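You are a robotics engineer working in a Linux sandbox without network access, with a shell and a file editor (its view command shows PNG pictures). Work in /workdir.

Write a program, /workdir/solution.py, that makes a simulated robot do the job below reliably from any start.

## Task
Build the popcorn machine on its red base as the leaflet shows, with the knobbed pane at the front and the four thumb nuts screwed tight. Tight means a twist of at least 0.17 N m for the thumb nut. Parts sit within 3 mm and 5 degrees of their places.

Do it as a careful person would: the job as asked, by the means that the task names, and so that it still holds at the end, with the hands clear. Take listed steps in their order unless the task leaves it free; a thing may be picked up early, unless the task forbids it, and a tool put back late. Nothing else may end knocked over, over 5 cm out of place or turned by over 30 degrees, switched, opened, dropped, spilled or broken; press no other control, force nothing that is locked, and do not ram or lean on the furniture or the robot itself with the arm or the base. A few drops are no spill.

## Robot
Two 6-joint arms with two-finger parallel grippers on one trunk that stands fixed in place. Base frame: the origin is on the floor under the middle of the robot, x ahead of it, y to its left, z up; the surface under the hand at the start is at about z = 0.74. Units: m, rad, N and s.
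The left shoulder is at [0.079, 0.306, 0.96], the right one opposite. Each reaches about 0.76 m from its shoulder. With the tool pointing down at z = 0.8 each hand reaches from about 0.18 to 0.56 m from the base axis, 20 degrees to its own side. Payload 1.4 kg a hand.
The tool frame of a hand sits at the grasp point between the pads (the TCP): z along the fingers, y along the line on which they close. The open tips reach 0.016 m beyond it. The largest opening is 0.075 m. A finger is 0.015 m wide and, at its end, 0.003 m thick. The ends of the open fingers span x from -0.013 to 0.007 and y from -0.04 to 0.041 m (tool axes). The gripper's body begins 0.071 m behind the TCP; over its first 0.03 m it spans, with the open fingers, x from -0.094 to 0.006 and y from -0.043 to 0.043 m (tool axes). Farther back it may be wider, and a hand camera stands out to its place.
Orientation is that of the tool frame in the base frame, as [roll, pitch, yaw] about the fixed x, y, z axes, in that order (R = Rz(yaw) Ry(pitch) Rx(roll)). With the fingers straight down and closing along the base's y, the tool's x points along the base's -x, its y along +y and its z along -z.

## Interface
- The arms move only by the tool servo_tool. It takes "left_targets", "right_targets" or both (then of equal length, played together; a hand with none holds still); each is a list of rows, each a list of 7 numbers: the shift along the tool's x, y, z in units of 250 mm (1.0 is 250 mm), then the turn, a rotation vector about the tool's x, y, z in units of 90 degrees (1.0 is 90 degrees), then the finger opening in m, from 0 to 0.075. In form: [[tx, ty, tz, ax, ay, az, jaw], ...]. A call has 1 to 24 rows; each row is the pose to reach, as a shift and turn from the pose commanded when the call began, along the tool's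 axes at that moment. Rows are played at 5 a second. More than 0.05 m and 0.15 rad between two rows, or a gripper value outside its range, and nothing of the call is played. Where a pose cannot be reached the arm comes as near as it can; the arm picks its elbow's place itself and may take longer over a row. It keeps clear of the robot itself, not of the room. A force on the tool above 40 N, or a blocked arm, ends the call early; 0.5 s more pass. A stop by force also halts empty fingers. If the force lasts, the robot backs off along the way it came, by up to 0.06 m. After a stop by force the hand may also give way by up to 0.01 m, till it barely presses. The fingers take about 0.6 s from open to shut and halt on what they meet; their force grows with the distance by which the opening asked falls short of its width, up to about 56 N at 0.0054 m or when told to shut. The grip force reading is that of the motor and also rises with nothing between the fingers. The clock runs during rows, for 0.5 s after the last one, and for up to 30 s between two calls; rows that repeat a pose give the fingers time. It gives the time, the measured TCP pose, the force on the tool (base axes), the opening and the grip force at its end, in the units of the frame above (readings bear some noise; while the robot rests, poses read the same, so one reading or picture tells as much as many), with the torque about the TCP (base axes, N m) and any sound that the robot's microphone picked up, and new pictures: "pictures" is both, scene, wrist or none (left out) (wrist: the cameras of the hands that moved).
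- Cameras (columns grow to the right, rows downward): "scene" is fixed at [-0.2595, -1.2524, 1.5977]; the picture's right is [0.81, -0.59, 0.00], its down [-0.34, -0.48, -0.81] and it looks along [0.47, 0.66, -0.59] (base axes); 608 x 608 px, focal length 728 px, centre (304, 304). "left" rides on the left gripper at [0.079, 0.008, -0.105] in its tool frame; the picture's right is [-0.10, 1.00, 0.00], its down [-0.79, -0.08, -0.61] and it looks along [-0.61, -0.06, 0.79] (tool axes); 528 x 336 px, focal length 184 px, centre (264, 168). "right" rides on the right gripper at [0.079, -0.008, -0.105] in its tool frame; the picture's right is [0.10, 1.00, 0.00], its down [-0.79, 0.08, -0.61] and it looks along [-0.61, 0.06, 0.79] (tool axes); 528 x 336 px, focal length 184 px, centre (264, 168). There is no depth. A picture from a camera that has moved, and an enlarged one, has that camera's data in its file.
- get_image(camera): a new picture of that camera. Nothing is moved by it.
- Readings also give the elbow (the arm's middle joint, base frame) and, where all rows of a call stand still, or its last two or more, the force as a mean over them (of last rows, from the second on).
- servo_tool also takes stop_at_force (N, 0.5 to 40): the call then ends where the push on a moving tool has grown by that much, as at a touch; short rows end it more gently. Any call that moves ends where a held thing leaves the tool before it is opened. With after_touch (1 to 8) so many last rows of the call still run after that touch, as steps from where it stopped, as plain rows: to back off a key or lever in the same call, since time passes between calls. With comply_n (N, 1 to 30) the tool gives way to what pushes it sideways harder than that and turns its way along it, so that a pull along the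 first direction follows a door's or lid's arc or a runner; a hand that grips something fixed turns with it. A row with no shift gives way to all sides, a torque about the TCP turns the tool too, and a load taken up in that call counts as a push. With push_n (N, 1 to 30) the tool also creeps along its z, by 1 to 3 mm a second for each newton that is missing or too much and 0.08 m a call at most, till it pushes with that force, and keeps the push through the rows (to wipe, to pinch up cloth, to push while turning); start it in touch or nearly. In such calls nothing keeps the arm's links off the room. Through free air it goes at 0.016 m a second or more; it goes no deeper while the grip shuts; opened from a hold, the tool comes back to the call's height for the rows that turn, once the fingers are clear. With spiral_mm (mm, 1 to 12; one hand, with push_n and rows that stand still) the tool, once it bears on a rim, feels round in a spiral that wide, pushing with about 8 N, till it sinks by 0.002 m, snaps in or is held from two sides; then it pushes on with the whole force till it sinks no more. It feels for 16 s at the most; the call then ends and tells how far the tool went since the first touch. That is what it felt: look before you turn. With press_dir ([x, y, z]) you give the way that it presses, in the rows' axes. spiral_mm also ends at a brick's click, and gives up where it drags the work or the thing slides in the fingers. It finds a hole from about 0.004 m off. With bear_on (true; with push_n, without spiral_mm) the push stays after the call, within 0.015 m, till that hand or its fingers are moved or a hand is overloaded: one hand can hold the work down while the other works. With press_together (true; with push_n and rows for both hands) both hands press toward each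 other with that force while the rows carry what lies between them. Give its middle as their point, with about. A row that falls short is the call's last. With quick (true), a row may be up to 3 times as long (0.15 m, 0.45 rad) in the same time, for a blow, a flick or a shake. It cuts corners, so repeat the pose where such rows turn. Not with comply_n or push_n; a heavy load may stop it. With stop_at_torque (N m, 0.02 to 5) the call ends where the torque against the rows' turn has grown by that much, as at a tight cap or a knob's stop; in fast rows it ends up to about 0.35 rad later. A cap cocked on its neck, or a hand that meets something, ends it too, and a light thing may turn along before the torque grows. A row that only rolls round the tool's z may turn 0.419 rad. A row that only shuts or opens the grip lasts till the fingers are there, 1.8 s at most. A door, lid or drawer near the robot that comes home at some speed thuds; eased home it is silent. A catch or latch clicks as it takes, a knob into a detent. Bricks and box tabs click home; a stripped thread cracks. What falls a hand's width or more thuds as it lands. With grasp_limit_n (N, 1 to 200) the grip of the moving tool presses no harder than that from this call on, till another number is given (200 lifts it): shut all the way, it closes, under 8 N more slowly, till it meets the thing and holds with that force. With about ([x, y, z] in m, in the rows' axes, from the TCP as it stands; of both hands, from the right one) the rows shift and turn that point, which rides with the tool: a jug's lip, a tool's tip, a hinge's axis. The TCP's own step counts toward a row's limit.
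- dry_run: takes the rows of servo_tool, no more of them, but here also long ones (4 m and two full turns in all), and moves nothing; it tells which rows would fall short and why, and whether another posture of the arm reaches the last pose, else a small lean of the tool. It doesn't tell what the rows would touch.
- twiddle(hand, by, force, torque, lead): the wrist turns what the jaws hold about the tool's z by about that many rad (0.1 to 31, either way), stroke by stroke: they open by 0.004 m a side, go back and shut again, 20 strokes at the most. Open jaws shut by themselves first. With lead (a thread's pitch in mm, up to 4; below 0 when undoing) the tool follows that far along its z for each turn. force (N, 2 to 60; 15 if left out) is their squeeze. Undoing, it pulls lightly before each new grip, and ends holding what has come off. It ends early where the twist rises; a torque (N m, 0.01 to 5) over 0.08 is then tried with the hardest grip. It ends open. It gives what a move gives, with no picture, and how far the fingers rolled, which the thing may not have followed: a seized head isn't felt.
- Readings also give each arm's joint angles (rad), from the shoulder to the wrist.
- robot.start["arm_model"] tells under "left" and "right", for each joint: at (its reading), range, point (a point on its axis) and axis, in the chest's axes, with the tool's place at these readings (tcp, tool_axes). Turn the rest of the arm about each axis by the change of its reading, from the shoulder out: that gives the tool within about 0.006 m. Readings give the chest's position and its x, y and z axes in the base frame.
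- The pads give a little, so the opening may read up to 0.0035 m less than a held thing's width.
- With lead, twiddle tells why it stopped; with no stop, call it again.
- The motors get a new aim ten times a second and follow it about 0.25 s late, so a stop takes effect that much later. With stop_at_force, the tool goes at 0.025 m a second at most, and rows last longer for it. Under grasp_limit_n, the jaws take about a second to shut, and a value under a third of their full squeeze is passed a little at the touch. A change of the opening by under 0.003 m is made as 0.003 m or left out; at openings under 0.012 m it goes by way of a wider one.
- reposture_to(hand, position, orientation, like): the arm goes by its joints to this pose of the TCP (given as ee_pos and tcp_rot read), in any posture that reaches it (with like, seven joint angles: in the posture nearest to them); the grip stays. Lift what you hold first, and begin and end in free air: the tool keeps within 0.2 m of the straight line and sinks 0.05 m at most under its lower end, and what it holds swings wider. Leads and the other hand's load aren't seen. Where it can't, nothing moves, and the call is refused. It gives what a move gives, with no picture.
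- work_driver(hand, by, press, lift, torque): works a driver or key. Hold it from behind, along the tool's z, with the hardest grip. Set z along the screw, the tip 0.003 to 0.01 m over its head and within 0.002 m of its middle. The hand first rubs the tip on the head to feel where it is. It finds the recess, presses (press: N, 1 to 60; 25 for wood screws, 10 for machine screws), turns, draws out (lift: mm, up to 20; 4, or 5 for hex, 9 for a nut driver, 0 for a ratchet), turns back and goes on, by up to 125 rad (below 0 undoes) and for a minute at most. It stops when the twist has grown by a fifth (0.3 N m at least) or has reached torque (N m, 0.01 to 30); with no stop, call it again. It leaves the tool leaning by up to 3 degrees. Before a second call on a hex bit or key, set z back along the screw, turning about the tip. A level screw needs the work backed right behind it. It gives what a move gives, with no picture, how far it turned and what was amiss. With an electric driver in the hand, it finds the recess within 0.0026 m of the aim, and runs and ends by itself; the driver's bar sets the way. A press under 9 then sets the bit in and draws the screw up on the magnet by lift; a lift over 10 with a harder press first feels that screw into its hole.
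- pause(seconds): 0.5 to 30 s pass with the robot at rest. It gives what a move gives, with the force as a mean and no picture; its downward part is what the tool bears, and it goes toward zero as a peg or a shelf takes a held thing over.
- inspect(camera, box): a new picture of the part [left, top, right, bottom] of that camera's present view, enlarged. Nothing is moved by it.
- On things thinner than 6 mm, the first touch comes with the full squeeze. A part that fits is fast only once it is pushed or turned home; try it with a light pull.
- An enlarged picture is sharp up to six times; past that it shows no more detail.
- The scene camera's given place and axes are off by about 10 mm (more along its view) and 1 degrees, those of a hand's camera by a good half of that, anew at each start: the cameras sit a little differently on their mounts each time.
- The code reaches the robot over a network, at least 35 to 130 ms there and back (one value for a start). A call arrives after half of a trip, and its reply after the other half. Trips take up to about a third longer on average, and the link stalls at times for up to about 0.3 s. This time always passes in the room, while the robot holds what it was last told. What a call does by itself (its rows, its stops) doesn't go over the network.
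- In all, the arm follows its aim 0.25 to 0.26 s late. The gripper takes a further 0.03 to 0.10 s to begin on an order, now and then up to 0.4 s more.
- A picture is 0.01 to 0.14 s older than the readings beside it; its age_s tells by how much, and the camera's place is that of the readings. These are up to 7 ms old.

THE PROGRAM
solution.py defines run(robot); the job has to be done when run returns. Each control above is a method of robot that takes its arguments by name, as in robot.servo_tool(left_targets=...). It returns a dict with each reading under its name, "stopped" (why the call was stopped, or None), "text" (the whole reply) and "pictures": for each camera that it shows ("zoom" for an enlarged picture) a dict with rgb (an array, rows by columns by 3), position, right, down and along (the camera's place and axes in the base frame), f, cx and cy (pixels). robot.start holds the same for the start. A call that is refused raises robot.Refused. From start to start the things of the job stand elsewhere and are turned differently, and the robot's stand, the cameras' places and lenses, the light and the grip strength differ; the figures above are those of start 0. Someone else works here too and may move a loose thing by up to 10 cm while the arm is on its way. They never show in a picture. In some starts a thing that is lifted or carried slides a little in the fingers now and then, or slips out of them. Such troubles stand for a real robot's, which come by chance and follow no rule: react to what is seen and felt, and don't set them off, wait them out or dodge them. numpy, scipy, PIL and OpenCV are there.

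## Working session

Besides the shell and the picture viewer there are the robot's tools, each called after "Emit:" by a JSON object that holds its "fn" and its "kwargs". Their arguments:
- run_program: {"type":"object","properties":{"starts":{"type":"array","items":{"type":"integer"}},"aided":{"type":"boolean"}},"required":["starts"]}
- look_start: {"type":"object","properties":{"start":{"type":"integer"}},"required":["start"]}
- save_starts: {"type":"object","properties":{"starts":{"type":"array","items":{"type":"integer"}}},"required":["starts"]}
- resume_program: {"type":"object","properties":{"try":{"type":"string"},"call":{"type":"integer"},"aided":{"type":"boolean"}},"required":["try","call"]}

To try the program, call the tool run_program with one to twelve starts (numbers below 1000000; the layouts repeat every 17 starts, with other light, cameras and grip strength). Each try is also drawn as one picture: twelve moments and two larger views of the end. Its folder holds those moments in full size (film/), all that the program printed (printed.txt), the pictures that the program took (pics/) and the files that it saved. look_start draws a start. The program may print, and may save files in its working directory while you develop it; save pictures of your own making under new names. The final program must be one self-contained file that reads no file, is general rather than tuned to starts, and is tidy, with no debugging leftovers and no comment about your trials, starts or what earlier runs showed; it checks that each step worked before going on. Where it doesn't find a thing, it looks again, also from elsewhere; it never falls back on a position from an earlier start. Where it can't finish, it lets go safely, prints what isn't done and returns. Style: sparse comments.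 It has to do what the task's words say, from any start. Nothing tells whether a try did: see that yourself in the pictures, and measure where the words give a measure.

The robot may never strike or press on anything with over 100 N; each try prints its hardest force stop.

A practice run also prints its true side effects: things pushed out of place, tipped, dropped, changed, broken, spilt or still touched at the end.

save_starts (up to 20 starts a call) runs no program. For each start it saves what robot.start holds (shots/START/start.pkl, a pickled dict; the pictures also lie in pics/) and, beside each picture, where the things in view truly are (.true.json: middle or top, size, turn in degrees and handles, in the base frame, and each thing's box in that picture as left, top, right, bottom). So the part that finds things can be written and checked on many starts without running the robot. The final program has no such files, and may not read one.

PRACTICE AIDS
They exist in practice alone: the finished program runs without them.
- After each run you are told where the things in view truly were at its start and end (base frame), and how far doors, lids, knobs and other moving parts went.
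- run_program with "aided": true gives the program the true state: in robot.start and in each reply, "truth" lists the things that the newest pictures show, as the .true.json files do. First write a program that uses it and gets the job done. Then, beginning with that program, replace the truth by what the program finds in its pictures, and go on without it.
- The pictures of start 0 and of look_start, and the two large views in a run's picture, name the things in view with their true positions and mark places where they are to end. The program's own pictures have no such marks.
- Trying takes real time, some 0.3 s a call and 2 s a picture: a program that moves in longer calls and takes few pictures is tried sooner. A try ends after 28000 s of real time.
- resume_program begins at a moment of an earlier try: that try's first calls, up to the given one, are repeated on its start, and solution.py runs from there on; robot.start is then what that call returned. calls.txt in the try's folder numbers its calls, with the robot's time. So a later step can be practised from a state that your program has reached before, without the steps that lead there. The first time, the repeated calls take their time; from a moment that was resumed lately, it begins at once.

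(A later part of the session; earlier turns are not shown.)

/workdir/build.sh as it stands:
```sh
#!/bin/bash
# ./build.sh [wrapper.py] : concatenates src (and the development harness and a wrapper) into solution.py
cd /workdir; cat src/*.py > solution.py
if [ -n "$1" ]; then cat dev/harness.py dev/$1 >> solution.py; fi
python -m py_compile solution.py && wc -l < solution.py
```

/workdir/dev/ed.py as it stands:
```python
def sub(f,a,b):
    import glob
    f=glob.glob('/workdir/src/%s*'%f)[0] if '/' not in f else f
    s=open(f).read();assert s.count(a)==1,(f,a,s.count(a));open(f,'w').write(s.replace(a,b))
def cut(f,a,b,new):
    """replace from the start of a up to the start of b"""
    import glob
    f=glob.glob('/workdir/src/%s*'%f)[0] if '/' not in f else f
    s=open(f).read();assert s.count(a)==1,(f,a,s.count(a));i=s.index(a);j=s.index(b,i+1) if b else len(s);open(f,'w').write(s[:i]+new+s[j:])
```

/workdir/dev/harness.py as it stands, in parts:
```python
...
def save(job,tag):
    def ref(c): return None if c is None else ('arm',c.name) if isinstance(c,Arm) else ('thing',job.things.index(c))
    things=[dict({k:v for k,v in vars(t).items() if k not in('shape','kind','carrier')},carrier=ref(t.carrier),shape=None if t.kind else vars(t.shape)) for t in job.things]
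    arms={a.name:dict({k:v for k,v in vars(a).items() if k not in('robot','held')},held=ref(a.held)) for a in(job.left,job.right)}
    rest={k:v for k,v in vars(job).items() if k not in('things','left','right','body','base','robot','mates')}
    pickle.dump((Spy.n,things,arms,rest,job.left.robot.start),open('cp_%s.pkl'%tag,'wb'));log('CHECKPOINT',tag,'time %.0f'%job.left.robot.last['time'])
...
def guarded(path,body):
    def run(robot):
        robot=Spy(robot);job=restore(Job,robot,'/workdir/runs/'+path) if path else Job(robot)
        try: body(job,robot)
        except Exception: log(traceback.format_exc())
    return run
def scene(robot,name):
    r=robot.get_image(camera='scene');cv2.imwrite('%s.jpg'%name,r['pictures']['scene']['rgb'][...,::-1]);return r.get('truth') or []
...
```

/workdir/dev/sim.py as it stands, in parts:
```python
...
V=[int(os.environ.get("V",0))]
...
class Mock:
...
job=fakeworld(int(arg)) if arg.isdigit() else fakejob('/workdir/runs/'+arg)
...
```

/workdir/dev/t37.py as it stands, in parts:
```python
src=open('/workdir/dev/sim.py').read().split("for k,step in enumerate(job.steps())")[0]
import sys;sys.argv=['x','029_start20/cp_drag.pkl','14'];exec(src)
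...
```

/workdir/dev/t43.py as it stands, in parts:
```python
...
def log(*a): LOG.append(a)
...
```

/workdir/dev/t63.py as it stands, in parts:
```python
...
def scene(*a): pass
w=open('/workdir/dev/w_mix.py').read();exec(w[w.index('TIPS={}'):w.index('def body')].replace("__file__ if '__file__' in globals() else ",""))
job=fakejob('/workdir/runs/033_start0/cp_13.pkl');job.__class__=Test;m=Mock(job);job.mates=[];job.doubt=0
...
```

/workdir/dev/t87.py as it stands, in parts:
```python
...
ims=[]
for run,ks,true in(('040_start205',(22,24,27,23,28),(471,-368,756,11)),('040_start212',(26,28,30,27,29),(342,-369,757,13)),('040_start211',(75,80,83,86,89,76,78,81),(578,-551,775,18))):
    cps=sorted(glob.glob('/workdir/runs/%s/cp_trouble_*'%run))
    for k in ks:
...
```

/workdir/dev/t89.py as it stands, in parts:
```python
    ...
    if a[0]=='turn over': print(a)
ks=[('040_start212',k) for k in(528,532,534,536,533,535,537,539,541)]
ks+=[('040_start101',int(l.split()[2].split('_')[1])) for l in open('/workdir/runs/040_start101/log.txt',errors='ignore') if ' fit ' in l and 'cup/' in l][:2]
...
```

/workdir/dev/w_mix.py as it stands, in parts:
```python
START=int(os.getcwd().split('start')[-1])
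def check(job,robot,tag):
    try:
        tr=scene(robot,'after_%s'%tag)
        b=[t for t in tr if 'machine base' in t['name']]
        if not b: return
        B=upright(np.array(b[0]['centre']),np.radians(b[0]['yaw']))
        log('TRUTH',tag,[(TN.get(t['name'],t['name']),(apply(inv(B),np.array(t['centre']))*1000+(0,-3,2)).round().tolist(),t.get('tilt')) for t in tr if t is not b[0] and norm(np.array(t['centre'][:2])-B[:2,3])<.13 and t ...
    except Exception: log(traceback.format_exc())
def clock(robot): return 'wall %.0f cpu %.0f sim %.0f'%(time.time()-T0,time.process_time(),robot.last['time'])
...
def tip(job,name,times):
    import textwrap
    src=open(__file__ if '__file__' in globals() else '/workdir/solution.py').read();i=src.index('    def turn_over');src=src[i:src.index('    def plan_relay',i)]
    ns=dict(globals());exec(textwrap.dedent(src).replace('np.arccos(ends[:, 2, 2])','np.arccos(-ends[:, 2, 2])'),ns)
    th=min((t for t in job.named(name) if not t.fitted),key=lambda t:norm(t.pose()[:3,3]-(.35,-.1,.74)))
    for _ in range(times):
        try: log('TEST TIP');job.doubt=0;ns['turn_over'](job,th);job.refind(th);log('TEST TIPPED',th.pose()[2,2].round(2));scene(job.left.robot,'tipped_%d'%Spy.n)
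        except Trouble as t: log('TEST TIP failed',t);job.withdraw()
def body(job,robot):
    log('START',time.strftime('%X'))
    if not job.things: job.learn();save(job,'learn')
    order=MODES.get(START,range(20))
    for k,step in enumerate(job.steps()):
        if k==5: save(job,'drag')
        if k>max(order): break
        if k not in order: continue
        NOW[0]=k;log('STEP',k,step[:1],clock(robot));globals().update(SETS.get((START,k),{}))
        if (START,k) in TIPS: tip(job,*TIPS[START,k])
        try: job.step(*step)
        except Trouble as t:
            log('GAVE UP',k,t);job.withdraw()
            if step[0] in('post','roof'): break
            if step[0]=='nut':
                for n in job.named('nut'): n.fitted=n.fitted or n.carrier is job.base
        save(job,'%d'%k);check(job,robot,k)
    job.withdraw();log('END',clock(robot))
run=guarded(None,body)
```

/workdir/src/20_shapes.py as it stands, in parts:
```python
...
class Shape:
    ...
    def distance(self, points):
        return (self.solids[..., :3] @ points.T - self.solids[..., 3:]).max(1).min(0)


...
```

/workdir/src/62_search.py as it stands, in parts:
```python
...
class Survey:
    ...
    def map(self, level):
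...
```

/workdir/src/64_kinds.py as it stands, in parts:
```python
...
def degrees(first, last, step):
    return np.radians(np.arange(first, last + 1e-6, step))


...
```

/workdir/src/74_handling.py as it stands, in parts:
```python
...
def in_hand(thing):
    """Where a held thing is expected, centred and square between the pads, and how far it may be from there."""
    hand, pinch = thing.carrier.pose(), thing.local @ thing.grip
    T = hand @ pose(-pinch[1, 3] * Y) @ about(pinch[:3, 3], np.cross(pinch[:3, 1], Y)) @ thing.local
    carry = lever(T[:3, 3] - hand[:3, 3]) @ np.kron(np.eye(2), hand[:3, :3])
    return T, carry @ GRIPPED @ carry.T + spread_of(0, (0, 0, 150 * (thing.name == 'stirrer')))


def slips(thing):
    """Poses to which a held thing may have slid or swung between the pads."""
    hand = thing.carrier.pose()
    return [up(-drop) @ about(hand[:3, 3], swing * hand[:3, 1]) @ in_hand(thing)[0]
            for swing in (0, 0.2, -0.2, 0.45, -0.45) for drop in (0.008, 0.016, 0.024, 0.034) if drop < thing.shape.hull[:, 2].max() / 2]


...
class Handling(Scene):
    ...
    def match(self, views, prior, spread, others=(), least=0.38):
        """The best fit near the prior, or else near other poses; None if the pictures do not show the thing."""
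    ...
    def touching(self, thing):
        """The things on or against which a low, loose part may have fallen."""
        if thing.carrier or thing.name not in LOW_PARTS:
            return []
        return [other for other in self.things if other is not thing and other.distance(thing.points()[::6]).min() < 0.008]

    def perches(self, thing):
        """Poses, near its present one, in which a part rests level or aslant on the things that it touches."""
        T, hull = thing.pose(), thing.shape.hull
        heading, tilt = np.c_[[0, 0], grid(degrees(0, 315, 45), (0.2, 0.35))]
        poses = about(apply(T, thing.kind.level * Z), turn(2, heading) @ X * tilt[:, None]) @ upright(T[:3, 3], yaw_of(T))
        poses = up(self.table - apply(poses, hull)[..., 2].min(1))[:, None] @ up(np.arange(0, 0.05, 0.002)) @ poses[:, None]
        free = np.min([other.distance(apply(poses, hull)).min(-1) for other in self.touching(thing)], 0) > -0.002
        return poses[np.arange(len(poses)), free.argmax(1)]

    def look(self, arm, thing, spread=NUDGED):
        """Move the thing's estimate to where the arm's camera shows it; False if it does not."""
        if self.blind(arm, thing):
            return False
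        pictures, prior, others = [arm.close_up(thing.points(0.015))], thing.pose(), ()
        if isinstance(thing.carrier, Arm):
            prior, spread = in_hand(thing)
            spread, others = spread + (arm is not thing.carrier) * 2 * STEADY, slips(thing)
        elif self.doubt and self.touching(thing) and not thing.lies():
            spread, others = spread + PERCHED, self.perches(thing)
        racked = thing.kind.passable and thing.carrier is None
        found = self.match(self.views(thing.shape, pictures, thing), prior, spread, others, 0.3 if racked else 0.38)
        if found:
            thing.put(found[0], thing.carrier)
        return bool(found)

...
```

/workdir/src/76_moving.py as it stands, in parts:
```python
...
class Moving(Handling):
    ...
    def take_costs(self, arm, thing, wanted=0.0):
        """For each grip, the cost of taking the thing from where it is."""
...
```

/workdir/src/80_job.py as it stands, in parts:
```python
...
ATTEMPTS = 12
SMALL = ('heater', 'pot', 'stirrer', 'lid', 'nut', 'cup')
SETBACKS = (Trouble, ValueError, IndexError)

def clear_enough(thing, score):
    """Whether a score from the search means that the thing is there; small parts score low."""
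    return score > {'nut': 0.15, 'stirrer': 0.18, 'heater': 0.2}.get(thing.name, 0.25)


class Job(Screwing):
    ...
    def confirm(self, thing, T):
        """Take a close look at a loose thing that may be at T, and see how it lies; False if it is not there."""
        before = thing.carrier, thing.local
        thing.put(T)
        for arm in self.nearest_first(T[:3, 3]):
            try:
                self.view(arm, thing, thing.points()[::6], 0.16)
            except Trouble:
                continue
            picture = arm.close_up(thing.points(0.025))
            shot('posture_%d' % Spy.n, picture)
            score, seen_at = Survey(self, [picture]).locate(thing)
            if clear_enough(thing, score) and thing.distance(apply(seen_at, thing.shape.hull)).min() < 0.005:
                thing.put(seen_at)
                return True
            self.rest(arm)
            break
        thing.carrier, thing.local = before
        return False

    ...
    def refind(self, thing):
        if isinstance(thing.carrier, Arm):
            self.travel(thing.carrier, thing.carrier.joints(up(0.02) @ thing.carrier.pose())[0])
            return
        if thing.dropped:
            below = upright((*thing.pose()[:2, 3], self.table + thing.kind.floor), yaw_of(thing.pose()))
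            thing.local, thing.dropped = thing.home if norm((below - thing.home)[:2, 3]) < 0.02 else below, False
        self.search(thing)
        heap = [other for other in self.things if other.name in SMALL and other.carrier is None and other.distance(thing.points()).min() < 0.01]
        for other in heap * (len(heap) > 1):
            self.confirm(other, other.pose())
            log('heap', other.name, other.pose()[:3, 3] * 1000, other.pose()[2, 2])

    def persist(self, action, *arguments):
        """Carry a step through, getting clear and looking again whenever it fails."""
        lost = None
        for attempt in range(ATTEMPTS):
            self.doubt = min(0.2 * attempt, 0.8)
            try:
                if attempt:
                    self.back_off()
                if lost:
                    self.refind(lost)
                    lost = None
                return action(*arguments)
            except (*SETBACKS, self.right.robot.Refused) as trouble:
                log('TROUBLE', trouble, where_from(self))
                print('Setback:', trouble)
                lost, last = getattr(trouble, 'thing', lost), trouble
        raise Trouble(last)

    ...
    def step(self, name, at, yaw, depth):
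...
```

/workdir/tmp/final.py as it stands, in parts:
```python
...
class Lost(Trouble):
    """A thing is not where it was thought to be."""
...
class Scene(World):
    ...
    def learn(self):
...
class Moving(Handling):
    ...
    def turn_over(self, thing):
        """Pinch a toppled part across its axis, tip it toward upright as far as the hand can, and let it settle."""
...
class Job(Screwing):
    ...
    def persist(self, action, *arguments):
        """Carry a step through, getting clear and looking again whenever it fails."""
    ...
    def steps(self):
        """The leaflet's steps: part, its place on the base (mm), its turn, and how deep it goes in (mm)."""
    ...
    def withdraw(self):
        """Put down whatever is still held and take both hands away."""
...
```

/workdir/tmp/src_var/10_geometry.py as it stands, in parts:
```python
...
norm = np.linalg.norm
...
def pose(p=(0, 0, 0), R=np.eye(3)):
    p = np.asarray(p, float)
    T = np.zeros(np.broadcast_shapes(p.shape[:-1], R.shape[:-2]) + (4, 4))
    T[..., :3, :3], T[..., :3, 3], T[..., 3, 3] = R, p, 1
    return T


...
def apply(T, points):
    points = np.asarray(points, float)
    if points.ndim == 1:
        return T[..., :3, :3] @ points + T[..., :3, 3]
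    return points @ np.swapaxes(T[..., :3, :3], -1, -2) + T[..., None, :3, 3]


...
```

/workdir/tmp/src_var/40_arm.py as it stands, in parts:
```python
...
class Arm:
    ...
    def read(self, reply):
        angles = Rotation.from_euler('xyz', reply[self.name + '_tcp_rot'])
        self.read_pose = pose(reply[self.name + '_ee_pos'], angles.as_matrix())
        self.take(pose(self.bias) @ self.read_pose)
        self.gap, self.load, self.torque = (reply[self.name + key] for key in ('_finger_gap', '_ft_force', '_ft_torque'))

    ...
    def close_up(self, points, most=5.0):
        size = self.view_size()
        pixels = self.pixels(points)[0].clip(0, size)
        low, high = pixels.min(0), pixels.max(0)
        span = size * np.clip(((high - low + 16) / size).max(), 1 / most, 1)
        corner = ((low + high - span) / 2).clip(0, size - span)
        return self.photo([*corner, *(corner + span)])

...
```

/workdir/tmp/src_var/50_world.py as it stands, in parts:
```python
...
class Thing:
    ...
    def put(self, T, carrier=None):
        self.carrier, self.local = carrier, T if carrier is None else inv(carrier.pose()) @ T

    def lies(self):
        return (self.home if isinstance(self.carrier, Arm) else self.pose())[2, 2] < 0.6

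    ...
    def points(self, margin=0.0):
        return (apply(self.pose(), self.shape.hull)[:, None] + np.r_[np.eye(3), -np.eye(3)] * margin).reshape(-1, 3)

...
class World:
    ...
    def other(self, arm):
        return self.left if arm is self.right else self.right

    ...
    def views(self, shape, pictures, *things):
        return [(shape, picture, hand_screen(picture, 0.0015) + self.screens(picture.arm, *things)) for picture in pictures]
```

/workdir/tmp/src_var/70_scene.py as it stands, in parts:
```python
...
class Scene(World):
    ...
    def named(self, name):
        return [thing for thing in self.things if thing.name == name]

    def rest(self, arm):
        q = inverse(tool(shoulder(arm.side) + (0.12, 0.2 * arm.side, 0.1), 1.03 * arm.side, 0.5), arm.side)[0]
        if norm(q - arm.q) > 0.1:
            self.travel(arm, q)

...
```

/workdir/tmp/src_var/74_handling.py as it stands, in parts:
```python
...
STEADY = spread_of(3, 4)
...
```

```bash
cd /workdir/dev && python - <<'E'
from ed import *
sub('80_',"SMALL = ('heater', 'pot', 'stirrer', 'lid', 'nut', 'cup')\n","")
cut('80_',"        heap = [other for other","\n    def persist","""        for other in (*self.touching(thing), thing):
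            if self.touching(other):
                self.confirm(other, other.pose())
                log('heap', other.name, other.pose()[:3, 3] * 1000, other.pose()[2, 2])
""")
cut('80_',"            if clear_enough(thing, score) and thing.distance(","            self.rest(arm)\n            break","""            shown = clear_enough(thing, score) and thing.distance(apply(seen_at, thing.shape.hull)).min() < 0.005
            thing.put(seen_at if shown else T)
            if self.leans(thing) and self.look(arm, thing) or shown:
                return True
""")
sub('74_',"    def perches(self, thing):","""    def leans(self, thing):
        return self.doubt > 0 and not thing.lies() and bool(self.touching(thing))

    def perches(self, thing):""")
cut('74_',"        pictures, prior, others = [arm.close_up","        if found:\n            thing.put(found[0], thing.carrier)","""        pictures, prior, others = [arm.close_up(thing.points(0.015))], thing.pose(), ()
        least = 0.3 if thing.kind.passable and thing.carrier is None else 0.38
        if isinstance(thing.carrier, Arm):
            prior, spread = in_hand(thing)
            spread, others = spread + (arm is not thing.carrier) * 2 * STEADY, slips(thing)
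        elif self.leans(thing):
            spread, others, least = spread + PERCHED, self.perches(thing), 0.34
        found = self.match(self.views(thing.shape, pictures, thing), prior, spread, others, least)
""")
E
cd ..; sed -n '/def confirm/,/def persist/p' src/80_job.py; cat dev/sv.py | head -40; cat dev/t43.py; cat src/70_scene.py
```

```text
    def confirm(self, thing, T):
        """Take a close look at a loose thing that may be at T, and see how it lies; False if it is not there."""
        before = thing.carrier, thing.local
        thing.put(T)
        for arm in self.nearest_first(T[:3, 3]):
            try:
                self.view(arm, thing, thing.points()[::6], 0.16)
            except Trouble:
                continue
            picture = arm.close_up(thing.points(0.025))
            shot('posture_%d' % Spy.n, picture)
            score, seen_at = Survey(self, [picture]).locate(thing)
            shown = clear_enough(thing, score) and thing.distance(apply(seen_at, thing.shape.hull)).min() < 0.005
            thing.put(seen_at if shown else T)
            if self.leans(thing) and self.look(arm, thing) or shown:
                return True
            self.rest(arm)
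            break
        thing.carrier, thing.local = before
        return False

    def search(self, thing):
        """Look for a thing where it was, then round about there, then all over the table."""
        place, pictures, wrong = thing.pose()[:3, 3], [], []
        if thing.carrier is None:
            place = np.r_[place[:2], self.table]
        arms = self.nearest_first(place)
        for arm in arms:
            self.rest(arm)
            arm.jaw = arm.jaw if arm.held else OPEN
        for arm in arms:
            try:
                self.view(arm, thing, around(place + 0.05 * Z, 0.03), 0.28)
            except Trouble:
                continue
            pictures.append(arm.close_up(around(place, 0.13)))
            shot('lost_%d' % Spy.n, pictures[-1])
            shown = self.look(arm, thing, 2 * NUDGED)
            self.rest(arm)
            if shown and thing.name in TUMBLERS and thing.carrier is None:
                self.confirm(thing, thing.pose())
            if shown:
                return
        for shift in (None, 0, 0.15):
            for arm in arms * (shift is not None):
                pictures += self.sweep(arm, shift)
                self.rest(arm)
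            for _ in range(2):
                score, T = Survey(self, pictures).locate(thing, wrong)
                if clear_enough(thing, score) and T[2, 2] > 0.9 and thing.name not in TUMBLERS:
                    return thing.put(T)
                if score < 0.07 or thing.kind.passable:
                    break
                if self.confirm(thing, T):
                    return
                wrong.append(Thing('wrong place', thing.shape, T))
        raise Trouble('the %s was not found again' % thing.name)

    def refind(self, thing):
        if isinstance(thing.carrier, Arm):
            self.travel(thing.carrier, thing.carrier.joints(up(0.02) @ thing.carrier.pose())[0])
            return
        if thing.dropped:
            below = upright((*thing.pose()[:2, 3], self.table + thing.kind.floor), yaw_of(thing.pose()))
            thing.local, thing.dropped = thing.home if norm((below - thing.home)[:2, 3]) < 0.02 else below, False
        self.search(thing)
        for other in (*self.touching(thing), thing):
            if self.touching(other):
                self.confirm(other, other.pose())
                log('heap', other.name, other.pose()[:3, 3] * 1000, other.pose()[2, 2])

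    def persist(self, action, *arguments):
# survey test set: load(run) -> job, sweep pictures
exec(open('/workdir/dev/fake.py').read())
import json,os,re
def raw(run):
    f='/workdir/tmp/sv_%s.pkl'%run
    if os.path.exists(f): return pickle.load(open(f,'rb'))
    d='/workdir/runs/%s/'%run;out=[];side='left';fingers=0
    files=sorted(glob.glob(d+'pics/*_zoom.png'),key=lambda f:int(os.path.basename(f).split('_')[0]))
    f0={s:json.load(open(d+'pics/000_%s.json'%s))['f'] for s in('left','right')}
    for p in files:
        j=json.load(open(p[:-4]+'.json'));j['rgb']=cv2.imread(p)[...,::-1].copy()
        if j['f']/f0[side]>2.2:
            fingers+=1
            if fingers==2: side='right'
            if fingers==4: break
            continue
        out.append((side,j))
    os.system('cp %scp_learn.pkl /workdir/tmp/cp_%s.pkl'%(d,run));pickle.dump(out,open(f,'wb'));return out
def picture(job,side,j,jaw=OPEN):
    arm=getattr(job,side);arm.q=inverse(arm.camera_of(j)@inv(arm.given_mount),arm.side)[0];arm.gap=jaw;return Picture(j,arm)
def load(run):
    data=raw(run);job=fakejob('/workdir/tmp/cp_%s.pkl'%run);q=job.left.q,job.right.q
    pics=[picture(job,*d) for d in data];job.left.q,job.right.q=q
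    return job,pics
RUNS=sorted({os.path.basename(d) for d in glob.glob('/workdir/runs/03[6-9]*') if os.path.exists(d+'/cp_learn.pkl')}|{f[16:-4] for f in glob.glob('/workdir/tmp/sv_*.pkl')})
exec(open('/workdir/dev/sv.py').read())
ims=[];LOG=[]
def log(*a): LOG.append(a)
for r in RUNS:
    job,pics=load(r);old=job.things;job.things=old[:1];LOG.clear();t0=time.time();sv=Survey(job,pics)
    try: job.take_stock(sv)
    except Trouble as e: print('TROUBLE',e)
    bad=[(t.name,t.pose()[:2,3]) for t in job.things if t.kind and min(norm(diff(t.pose(),o.pose())*(1,1,1,0,0,.05*(t.name=='roof'))) for o in old if o.name==t.name)>.008]
    print(r[9:],'%.0fs'%(time.time()-t0),' '.join('%s %d'%(a[1][:3],a[2]*100) for a in LOG if a[0]=='stock'),[a[1:] for a in LOG if a[0]=='leaflet'],'edge %.3f'%job.table_edge,bad,flush=True)
    M=sv.map(.008);im=np.uint8(M[...,5]*255)[...,None].repeat(3,2)
    for t in job.things:
        P=(apply(t.pose(),t.shape.hull)[:,:2]-AREA[0])/CELL;cv2.polylines(im,[cv2.convexHull(np.int32(P[:,::-1]))],True,(255,0,0),1)
    ims.append(im[::-1,::-1])
mont(ims,3,'x',RUNS)
# ---------------------------------------------------------------- learning the scene

def viewpoints(arm, target, distance, heading, pitch, roll):
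    """Tool poses from which the camera sees the target beside the fingers."""
    R = tool(np.zeros(3), heading, pitch, roll)[..., :3, :3]
    return pose(target - R @ (-np.sin(0.3), 0, np.cos(0.3)) * distance[:, None] - R @ arm.mount[:3, 3], R)


def bearing(arm, point):
    return np.arctan2(*(point - shoulder(arm.side))[1::-1])


class Scene(World):
    """Calibrates the arms and finds the parts."""

    def add(self, name, T):
        thing = Thing(name, KINDS[name].shape, T)
        thing.kind = KINDS[name]
        self.things.append(thing)
        return thing

    def named(self, name):
        return [thing for thing in self.things if thing.name == name]

    def rest(self, arm):
        q = inverse(tool(shoulder(arm.side) + (0.12, 0.2 * arm.side, 0.1), 1.03 * arm.side, 0.5), arm.side)[0]
        if norm(q - arm.q) > 0.1:
            self.travel(arm, q)

    def sweep(self, arm, shift=0.0):
        """Pictures of the table from above, on this arm's side."""
        pictures, (width, height) = [], arm.view_size()
        if arm.jaw < OPEN and not arm.held:
            arm.grip(OPEN)
        for heading in np.array((-0.15, -0.9) if arm is self.left else (-0.7, -0.1, 0.55)) + shift:
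            for r, z, pitch in ((0.26, 1.0, 0.05), (0.32, 1.1, 0.45)):
                p = shoulder(arm.side) * (1, 1, 0) + turn(2, heading) @ (r, 0, z)
                T = tool(p + np.arange(0, 0.12, 0.02)[:, None] * Z, heading, pitch + np.arange(6) * 0.12)
                q, room = inverse(T, arm.side)
                usable = np.flatnonzero((room > 0.03) & (self.clearance(arm, q, OPEN) > 0.025))
                if len(usable):
                    self.travel(arm, q[usable[0]])
                    pictures += [arm.photo([left * width, 0, (left + 0.5) * width, height / 2]) for left in (0.04, 0.46)]
        return pictures

    def finger_pictures(self, arm):
        width, height = arm.view_size()
        pictures = []
        for jaw in (0, OPEN):
            arm.grip(jaw, 7)
            pictures.append(arm.photo([0.3 * width, 0.3 * height, 0.7 * width, 0.7 * height]))
        return pictures

    def circle_round(self, arm, T, count=10):
        """Pictures of the base from postures that differ as much as they can."""
        draw, target = self.random.uniform, T[:3, 3]
        q, room = arm.joints(viewpoints(arm, target, draw(0.24, 0.42, 3000), bearing(arm, target) + draw(-1.3, 1.3, 3000),
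                                        draw(-0.2, 0.9, 3000), draw(-2, 2, 3000)))
        q = q[room > 0.15][:300]
        q = q[self.clearance(arm, q, OPEN) > 0.03]
        chosen, pictures = list(q[:1]), []
        while 0 < len(chosen) < count:
            chosen.append(q[norm((q[:, None] - chosen) * (3, 1, 1, 1, 1.3, 0.7), axis=2).min(1).argmax()])
        while chosen:
            try:
                self.travel(arm, chosen.pop(int(norm(arm.q - chosen, axis=1).argmin())))
                pictures.append(arm.close_up(target + grid((-0.12, 0.12), (-0.12, 0.12), (-0.02, 0.02)).T))
            except Trouble:
                continue
        self.rest(arm)
        return pictures

    def calibrate(self, T, mounts):
        """Work out both arms' errors from views of the base; gives the base's pose and those views."""
        arms, shape = [self.left, self.right], KINDS['base'].shape
        pictures = [picture for arm in arms for picture in self.circle_round(arm, T)]
        for spread, reach in ((spread_of(20, 40), 100), (spread_of(4, 10), 30), (spread_of(3, 10), 15)):
            sightings = []
            for picture in pictures:
                picture.place()
                seen, score, information, _ = fit([(shape, picture, hand_screen(picture))], T, spread, reach)
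                if score > 0.5:
                    sightings.append((picture, seen, information))
            if len(sightings) < 6:
                raise Trouble('the base was not seen often enough')
            T, misfits = solve_arms(arms, mounts, sightings, T, self.table)
        if min(sum(p.arm is arm and m < 6 for (p, _, _), m in zip(sightings, misfits)) for arm in arms) < 7:
            raise Trouble('the views of the base disagree')
        return T, pictures

    def facing(self, T, pictures):
        """The base's pose, turned so that the label is at its front."""
        redness = []
        for way in (1, -1):
            points, scores = apply(T, grid((-70, -40, 30, 75), [-83.5 * way], (-10, -36)).T * MM), [0.5]
            for picture in pictures:
                picture.place()
                if unit(picture.T[:3, 3] - points.mean(0)) @ T[:3, 1] * way < -0.15:
                    seen = picture.shows(points, hand_screen(picture))
                    scores += list(colour_scores(picture, picture.project(points)[None])[0, seen, 0])
            redness.append(np.mean(scores))
        return T @ upright((0, 0, 0), PI * (redness[0] > redness[1]))

    def learn(self):
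        arms, mounts = (self.left, self.right), {}
        self.things = [Thing('unseen', Shape().block(700, 1800, 0, 190), pose((0.6, 0, self.table)))]
        for arm in arms:
            self.rest(arm)
        for attempt in range(3):
            pictures = []
            for arm in arms:
                own = self.sweep(arm, 0.15 * attempt * (-1) ** attempt)
                arm.grey, pictures = table_grey(own, self.table), pictures + own
                mount, score = find_mount(self.finger_pictures(arm))
                if score > 0.6:
                    arm.mount = mounts[arm] = mount
                self.rest(arm)
            unseen, self.things = self.things, []
            try:
                score, T = Survey(self, [p for p in pictures if p.arm is self.right]).find(KINDS['base'], ROUGH)
                self.things = unseen
                if not score:
                    raise Trouble('the base was not found')
                T, views = self.calibrate(T, mounts)
                self.table, self.things = T[2, 3] - BASE_TOP, []
                self.base = self.add('base', self.facing(T, pictures + views))
                self.take_stock(Survey(self, pictures))
                return
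            except Trouble as trouble:
                print('Looking again:', trouble)
                self.things = unseen
        raise Trouble('not all parts were found')

    def take_stock(self, survey):
        for name, rack, level, slots in RACKS:
            whole = Shape(rack.period).add(rack)
            for kind, at in slots:
                whole.add(KINDS[kind].shape, pose(np.array(at) * MM))
            rough = survey.find(Kind(whole, level / MM, 0, (None, None)))[1]
            starts = rough @ pose(grid((-15, -7.5, 0, 7.5, 15), (-7.5, 0, 7.5), [0]).T * MM)
            score, T = max((survey.judge(whole, start) for start in starts), key=lambda r: r[0])
            if score < 0.2:
                raise Trouble('the %s was not found' % name)
            self.things.append(Thing(name, rack, T))
            for kind, at in slots:
                self.add(kind, T @ pose(np.array(at) * MM))
        missing = self.stock(survey, ('roof', 'pan', 'lid', 'pot', 'heater', 'cup', 'stirrer', 'nut', 'nut', 'nut', 'nut'), 0.42)
        self.fence_leaflet(survey)
        missing = self.stock(survey, missing, 0.2)
        if missing:
            raise Trouble('the %s was not found' % missing[0])
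        parts = [thing for thing in self.things if thing.kind and thing.name != 'cup']
        self.table_edge = min(apply(part.pose(), part.shape.hull)[:, 0].min() for part in parts) - 0.01

    def stock(self, survey, names, bar):
        """Add the parts that show at least this clearly; gives the names of the others."""
        missing = []
        for name in names:
            score, T = survey.find(KINDS[name])
            log('stock', name, round(score, 2), T[:3, 3] * 1000)
            if score > bar:
                self.add(name, T)
            else:
                missing.append(name)
        return missing

    def fence_leaflet(self, survey):
        """The leaflet on its stand shows as a large, pale, printed patch at the back."""
        layers, cells = survey.map(0.008), np.dstack([survey.cells, np.full(survey.cells.shape[:2], self.table + 0.015)])
        pale = (layers[..., 2 + COLOURS.index('cream')] > 0.7) & (cells[..., 0] > 0.55)
        pale &= np.min([thing.distance(cells) for thing in self.things], 0) > 0.025
        pale = cv2.morphologyEx(cv2.morphologyEx(np.uint8(pale), cv2.MORPH_OPEN, np.ones((3, 3))), cv2.MORPH_CLOSE, np.ones((9, 9)))
        count, labels, stats, _ = cv2.connectedComponentsWithStats(pale)
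        patches = [labels == k for k in range(1, count) if stats[k, cv2.CC_STAT_AREA] * CELL ** 2 > 0.012 and stats[k, cv2.CC_STAT_WIDTH] * CELL > 0.25]
        for patch in sorted(patches, key=lambda patch: -norm(layers[patch, :2], axis=1).sum()):
            edge = patch.argmax(0)[patch.any(0)]
            T = upright(self.table * Z, np.arctan(np.median(edge[:-40] - edge[40:]) / 40).clip(-0.4, 0.4))
            points = apply(inv(T), cells[patch])
            front, (right, left) = np.percentile(points[:, 0], 2), np.percentile(points[:, 1], (1, 99))
            shape = Shape()
            for k in range(4):
                shape.block(200, (left - right) / MM, 0, 70 + 60 * k, (100 + 25 * k, 0))
            for back in np.arange(0, 0.06, 0.01):
                fence = Thing('leaflet', shape, T @ pose((front + back, (left + right) / 2, 0)))
                log('leaflet', fence.pose()[:3, 3] * 1000, round(yaw_of(T), 2), round(norm(layers[patch, :2], axis=1).sum()))
                if min(fence.distance(thing.points()).min() for thing in self.things) > 0:
                    return self.things.append(fence)
```

```bash
cd /workdir/dev && python - <<'E'
from ed import *
sub('80_',"""            if self.leans(thing) and self.look(arm, thing) or shown:
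                return True
""","""            if self.leans(thing):
                shown = self.look(arm, thing) or shown
            if shown:
                return True
""")
E
cd ..; (timeout 400 python dev/t43.py > tmp/t43.out 2>&1 &) ; timeout 400 python dev/sim.py 029_start21/cp_drag.pkl 12 | grep -v "^   " | cut -c1-160 | tail -25; cat tmp/t43.out | cut -c1-220
```

```text
12 knobbed pane cpu 2 sim 58 pics 21 calls 29
13 roof cpu 2 sim 51 pics 16 calls 23
14 nut cpu 4 sim 105 pics 20 calls 48
15 nut cpu 3 sim 121 pics 20 calls 57
16 nut cpu 4 sim 120 pics 20 calls 57
17 nut cpu 10 sim 159 pics 24 calls 75
18 cup cpu 5 sim 52 pics 16 calls 25
19 sign cpu 4 sim 79 pics 22 calls 44
```

```bash
cd /workdir && cat dev/sim.py; cat dev/_w.py | tail -2
```

```text
# smoke test on a kinematic mock: python dev/sim.py CHECKPOINT [first step]
exec(open('/workdir/dev/fake.py').read())
import traceback,os
np.set_printoptions(precision=1)
V=[int(os.environ.get("V",0))]
def log(*a):
    if V[0] or str(a[0]).split()[0] in('TROUBLE','pass','relay','direct','strokes','drag') and a[0]!='drag': print('   ',*a,flush=True)
def seen(*a): pass
def shot(*a): pass
def probe(*a): pass
def where_from(job):
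    tb=traceback.extract_tb(sys.exc_info()[2]);return '>'.join(f.name for f in tb)+':%d'%tb[-1].lineno
class Spy: n=0
class Mock:
    class Refused(Exception): pass
    def __init__(s,job):
        s.job=job;s.start=job.left.robot.start;s.t=0;s.pics=0;s.calls=0;s.last={'right_ft_torque':0,'right_grip_force':0}
        s.q={a.name:a.q.copy() for a in(job.left,job.right)};s.cmd={a.name:forward(a.aim,a.side) for a in(job.left,job.right)};s.gap={a.name:a.gap for a in(job.left,job.right)}
        for a in(job.left,job.right): a.robot=s;a.bias=0*a.bias
    def reply(s):
        s.calls+=1;out={'stopped':None}
        for n,side in(('left',1),('right',-1)):
            T=forward(s.q[n],side);out.update({n+'_ee_pos':T[:3,3],n+'_tcp_rot':Rotation.from_matrix(T[:3,:3]).as_euler('xyz'),n+'_finger_gap':s.gap[n],n+'_ft_force':[0,0,0],n+'_ft_torque':[0,0,getattr(s,'tz',0)]})
        return out
    def servo_tool(s,left_targets=None,right_targets=None,**o):
        n='left' if left_targets else 'right';arm=getattr(s.job,n);rows=np.array(left_targets or right_targets);assert len(rows)<=24
        prev=np.eye(4)
        for r in rows:
            D=pose(r[:3]*.25,matrix(r[3:6]*PI/2));d=diff(D,prev);prev=D
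            if norm(d[:3])>.05*(3 if o.get('quick') else 1) or norm(d[3:])>.15*(3 if o.get('quick') else 1): raise s.Refused('step')
            T=s.cmd[n]@D;a=inverse(T,arm.side)[0];s.q[n]=s.q[n].clip(a-DEADBAND,a+DEADBAND)
        s.cmd[n]=T;s.t+=len(rows)*.2+.6
        if rows[-1,6]>0: s.gap[n]=rows[-1,6]
        elif not arm.held: s.gap[n]=min((t for t in s.job.things if t.kind),key=lambda t:t.distance(apply(arm.pose(),[(0,0,.012)]))[0]).kind.width
        return s.reply()
    def reposture_to(s,hand,position,orientation,like):
        s.cmd[hand]=pose(position,Rotation.from_euler('xyz',orientation).as_matrix());return s.reply()
    def get_image(s,camera,key=None):
        s.pics+=1;arm=getattr(s.job,camera);T=forward(s.q[camera],arm.side)@arm.given_mount
        return {'pictures':{key or camera:dict(s.start['pictures'][camera],position=T[:3,3],right=T[:3,0],down=T[:3,1],along=T[:3,2])}}
    def inspect(s,camera,box): return s.get_image(camera,'zoom')
class Test(Job):
    k=0
    def match(s,views,prior,spread,others=(),least=0): return prior,.7,np.diag([1e7]*3+[1e4]*3),np.zeros(6)
    def bear(s,poses,force=0*Z,at=0*Z): Job.bear(s,poses)
    def drag(s,grip,path): s.base.put(path[-1])
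    def misfit(s,*a): Job.misfit(s,*a);return 0
    def pinch(s,*a): s.k+=1;s.right.robot.tz=.5*(s.k>3);Job.pinch(s,*a)
    def tighten(s,*a): s.k=0;Job.tighten(s,*a)
    def settle(s,T,d): Job.settle(s,T,d+.004);Job.settle(s,T,d);return True
    def catch(s,*a): Job.catch(s,*a);return True
    def on_stud(s,*a): Job.on_stud(s,*a);return True
    def lodge(s,*a): Job.lodge(s,*a);return True
    def let_go(s,arm,carrier=None,**k):
        th=arm.held;Job.let_go(s,arm,carrier,**k)
    def install(s,thing,goal,depth):
        Job.install(s,thing,goal,depth);thing.local=thing.goal
arg=sys.argv[1]
job=fakeworld(int(arg)) if arg.isdigit() else fakejob('/workdir/runs/'+arg)
job.drags=int(os.environ.get("DRAGS",0));job.__class__=Test;m=Mock(job);job.mates=[];job.doubt=0
for t in job.things:
    t.goal=t.home=t.local;t.dropped=False
done=sum(t.fitted for t in job.things);first=int(sys.argv[2]) if len(sys.argv)>2 else 0
for k,step in enumerate(job.steps()):
    if k<done: continue
    if k<first:
        t=min((t for t in job.named(step[0]) if not t.fitted),key=lambda t:t.pose()[0,3]);t.carrier=job.base;t.local=t.goal=upright(np.array(step[1])*MM,step[2]);t.fitted=True;continue
    t0,s0,p0,c0=time.time(),m.t,m.pics,m.calls
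    try: job.step(*step)
    except Trouble as e: print('FAILED',e);break
    print(k,step[0],'cpu %.0f sim %.0f pics %d calls %d'%(time.time()-t0,m.t-s0,m.pics-p0,m.calls-c0),flush=True)
job.withdraw()
run=guarded(None,body)
LIMIT=200;MODES={};SETS={};TIPS={};DROP={(203,1):2,(204,0):1,(204,14):1,(205,1):2,(205,18):1,(206,2):1,(206,15):2,(207,3):2,(207,13):1,(208,4):1,(208,17):1,(209,2):2,(209,18):1,(210,3):1,(210,8):1,(211,4):2,(211,16):1,(212,1):1,(212,18):1,(213,0):2,(213,13):1}
```

```bash
cd /workdir && cat > dev/t90.py <<'E'
src=open('/workdir/dev/sim.py').read();exec(src[:src.index("arg=sys.argv[1]")])
V[0]=1
for run,name,at in(('040_start205','heater',(471,-368)),('040_start212','heater',(342,-369)),('040_start211','lid',(578,-551))):
    cp=sorted(glob.glob('/workdir/runs/%s/cp_trouble_*'%run));job=next(j for j in map(fakejob,cp) if not j.named(name)[0].fitted and norm(j.named(name)[0].pose()[:2,3]*1000-at)<15 and not j.named(name)[0].dropped)
    job.__class__=Test;m=Mock(job);job.mates=[];job.doubt=.4;th=job.named(name)[0]
    print(run,[t.name for t in job.touching(th)]);job.refind(th)
    P=job.perches(th);tilt=np.degrees(np.arccos(P[:,2,2]));h=P[:,2,3]-job.table
    k=np.argmin(apply(P,th.kind.level*Z/2)[:,2]+(tilt<5));th.put(P[k]);print('perch',tilt[k],h[k]*1000,[ (a.name,np.isfinite(job.take_costs(a,th)).sum(),job.take_costs(a,th).min()) for a in(job.left,job.right)])
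    V[0]=0;job.step(name,(0,0,-.8 if name=='heater' else 64.5),0,55 if name=='heater' else 4);V[0]=1;print('ok')
E
timeout 500 python dev/t90.py 2>&1 | cut -c1-200 | tail -50; cat tmp/t43.out | cut -c1-220
```

```text
040_start205 ['lid']
    view right 0.26 0.28 0.0 0.0
    view right 0.19 0.03 0.04 0.0
    locate lid [(np.float64(0.23), array([353.4, 664.1,   0.4]))]
    heap lid [ 436.9 -316.1  738.6] 0.9999239000162969
    view right 0.18 -0.01 0.08 0.0
    locate heater [(np.float64(0.2), array([224. , 657.7,  -6.1]))]
    heap heater [ 464.  -372.4  745.1] 0.9972164287103565
perch 11.459155902616434 4.816958219396428 [('left', np.int64(0), np.float64(inf)), ('right', np.int64(86), np.float64(0.4372251149193366))]
    direct heater 0.83
ok
040_start212 ['stirrer']
    view right 0.26 -0.06 0.0 0.0
    view right 0.19 -0.17 0.07 0.0
    locate stirrer [(np.float64(0.17), array([373.2,  90.7,   1.5]))]
    heap stirrer [ 294.6 -343.4  737.6] 0.999151749831894
    view right 0.18 -0.33 0.0 0.0
    locate heater [(np.float64(0.04), array([-84.9,  -3.2,  -8.1]))]
    heap heater [ 341.1 -367.7  746.7] 0.996680526485982
perch 11.459155902616434 4.828201537551147 [('left', np.int64(0), np.float64(inf)), ('right', np.int64(96), np.float64(0.39033350254539967))]
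    direct heater 0.65
ok
040_start211 ['roof']
    view right 0.27 0.54 0.12 0.0
    view right 0.2 0.58 0.26 0.0
    locate roof [(np.float64(0.08), array([131.8, 240.6,  -1.3]))]
    heap roof [ 620.5 -589.1  740.3] 0.9999771057183746
    view right 0.17 0.59 0.25 0.0
    locate lid [(np.float64(0.16), array([ -88.1, -121.4,   -6.8]))]
    heap lid [ 587.2 -557.1  746. ] 0.9940757530940169
perch 11.459155902616434 13.94249647203527 [('left', np.int64(0), np.float64(inf)), ('right', np.int64(11), np.float64(0.8083030151561952))]
    direct lid 1.18
ok
39 38s roo 71 pan 81 lid 74 pot 66 hea 55 cup 73 sti 54 nut 60 nut 55 nut 54 nut 50 [(array([ 713.752, -440.062,  738.459]), np.float64(0.02), 2475)] edge 0.245 []
```

```bash
cd /workdir && pkill -f t43.py; cat tmp/t43.out | cut -c1-200; rm -rf runs/040_start*/fits runs/040_start*/pics; cat > dev/w_low.py <<'E'
E
python - <<'E'
s=open('/workdir/dev/w_mix.py').read()
i=s.index('def body')
s=s[:i]+'''def body(job,robot):
    log('START',time.strftime('%X'));job.learn();save(job,'learn')
    if START in CUPS:
        tip(job,'cup',2);cup=job.named('cup')[0]
        def right_it():
            if cup.lies(): job.turn_over(cup);raise Lost(cup)
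        try: job.persist(right_it);log('TEST UPRIGHT',cup.pose()[2,2],clock(robot));scene(robot,'upright')
        except Trouble as t: log('GAVE UP cup',t);job.withdraw()
    for k,step in enumerate(job.steps()):
        NOW[0]=k;log('STEP',k,step[:1],clock(robot))
        try: job.step(*step)
        except Trouble as t: log('GAVE UP',k,t);job.withdraw()
        save(job,'%d'%k);check(job,robot,k)
        if k==(1 if START in CUPS else 4): break
    job.withdraw();log('END',clock(robot))
run=guarded(None,body)
LIMIT=48;CUPS=(214,215,216)
DROP={(205,1):2,(205,4):2,(211,4):2,(211,1):2,(212,1):1,(212,3):2,(217,1):2,(217,4):2,(218,2):2,(218,3):2,(219,1):2,(219,3):2,(220,1):2,(220,4):2,(221,2):2,(221,4):2,(222,1):2,(222,3):2,(214,1):2,(215,1):2,(216,1):2}
'''
open('/workdir/dev/w_low.py','w').write(s)
E
./build.sh w_low.py
```

```text
39 38s roo 71 pan 81 lid 74 pot 66 hea 55 cup 73 sti 54 nut 60 nut 55 nut 54 nut 50 [(array([ 713.752, -440.062,  738.459]), np.float64(0.02), 2475)] edge 0.245 []
42 36s roo 76 pan 74 lid 78 pot 80 hea 35 cup 79 sti 47 nut 60 nut 57 nut 57 nut 54 hea 35 [(array([ 709.27 , -488.082,  738.655]), np.float64(-0.02), 2829)] edge 0.223 []
2620
```

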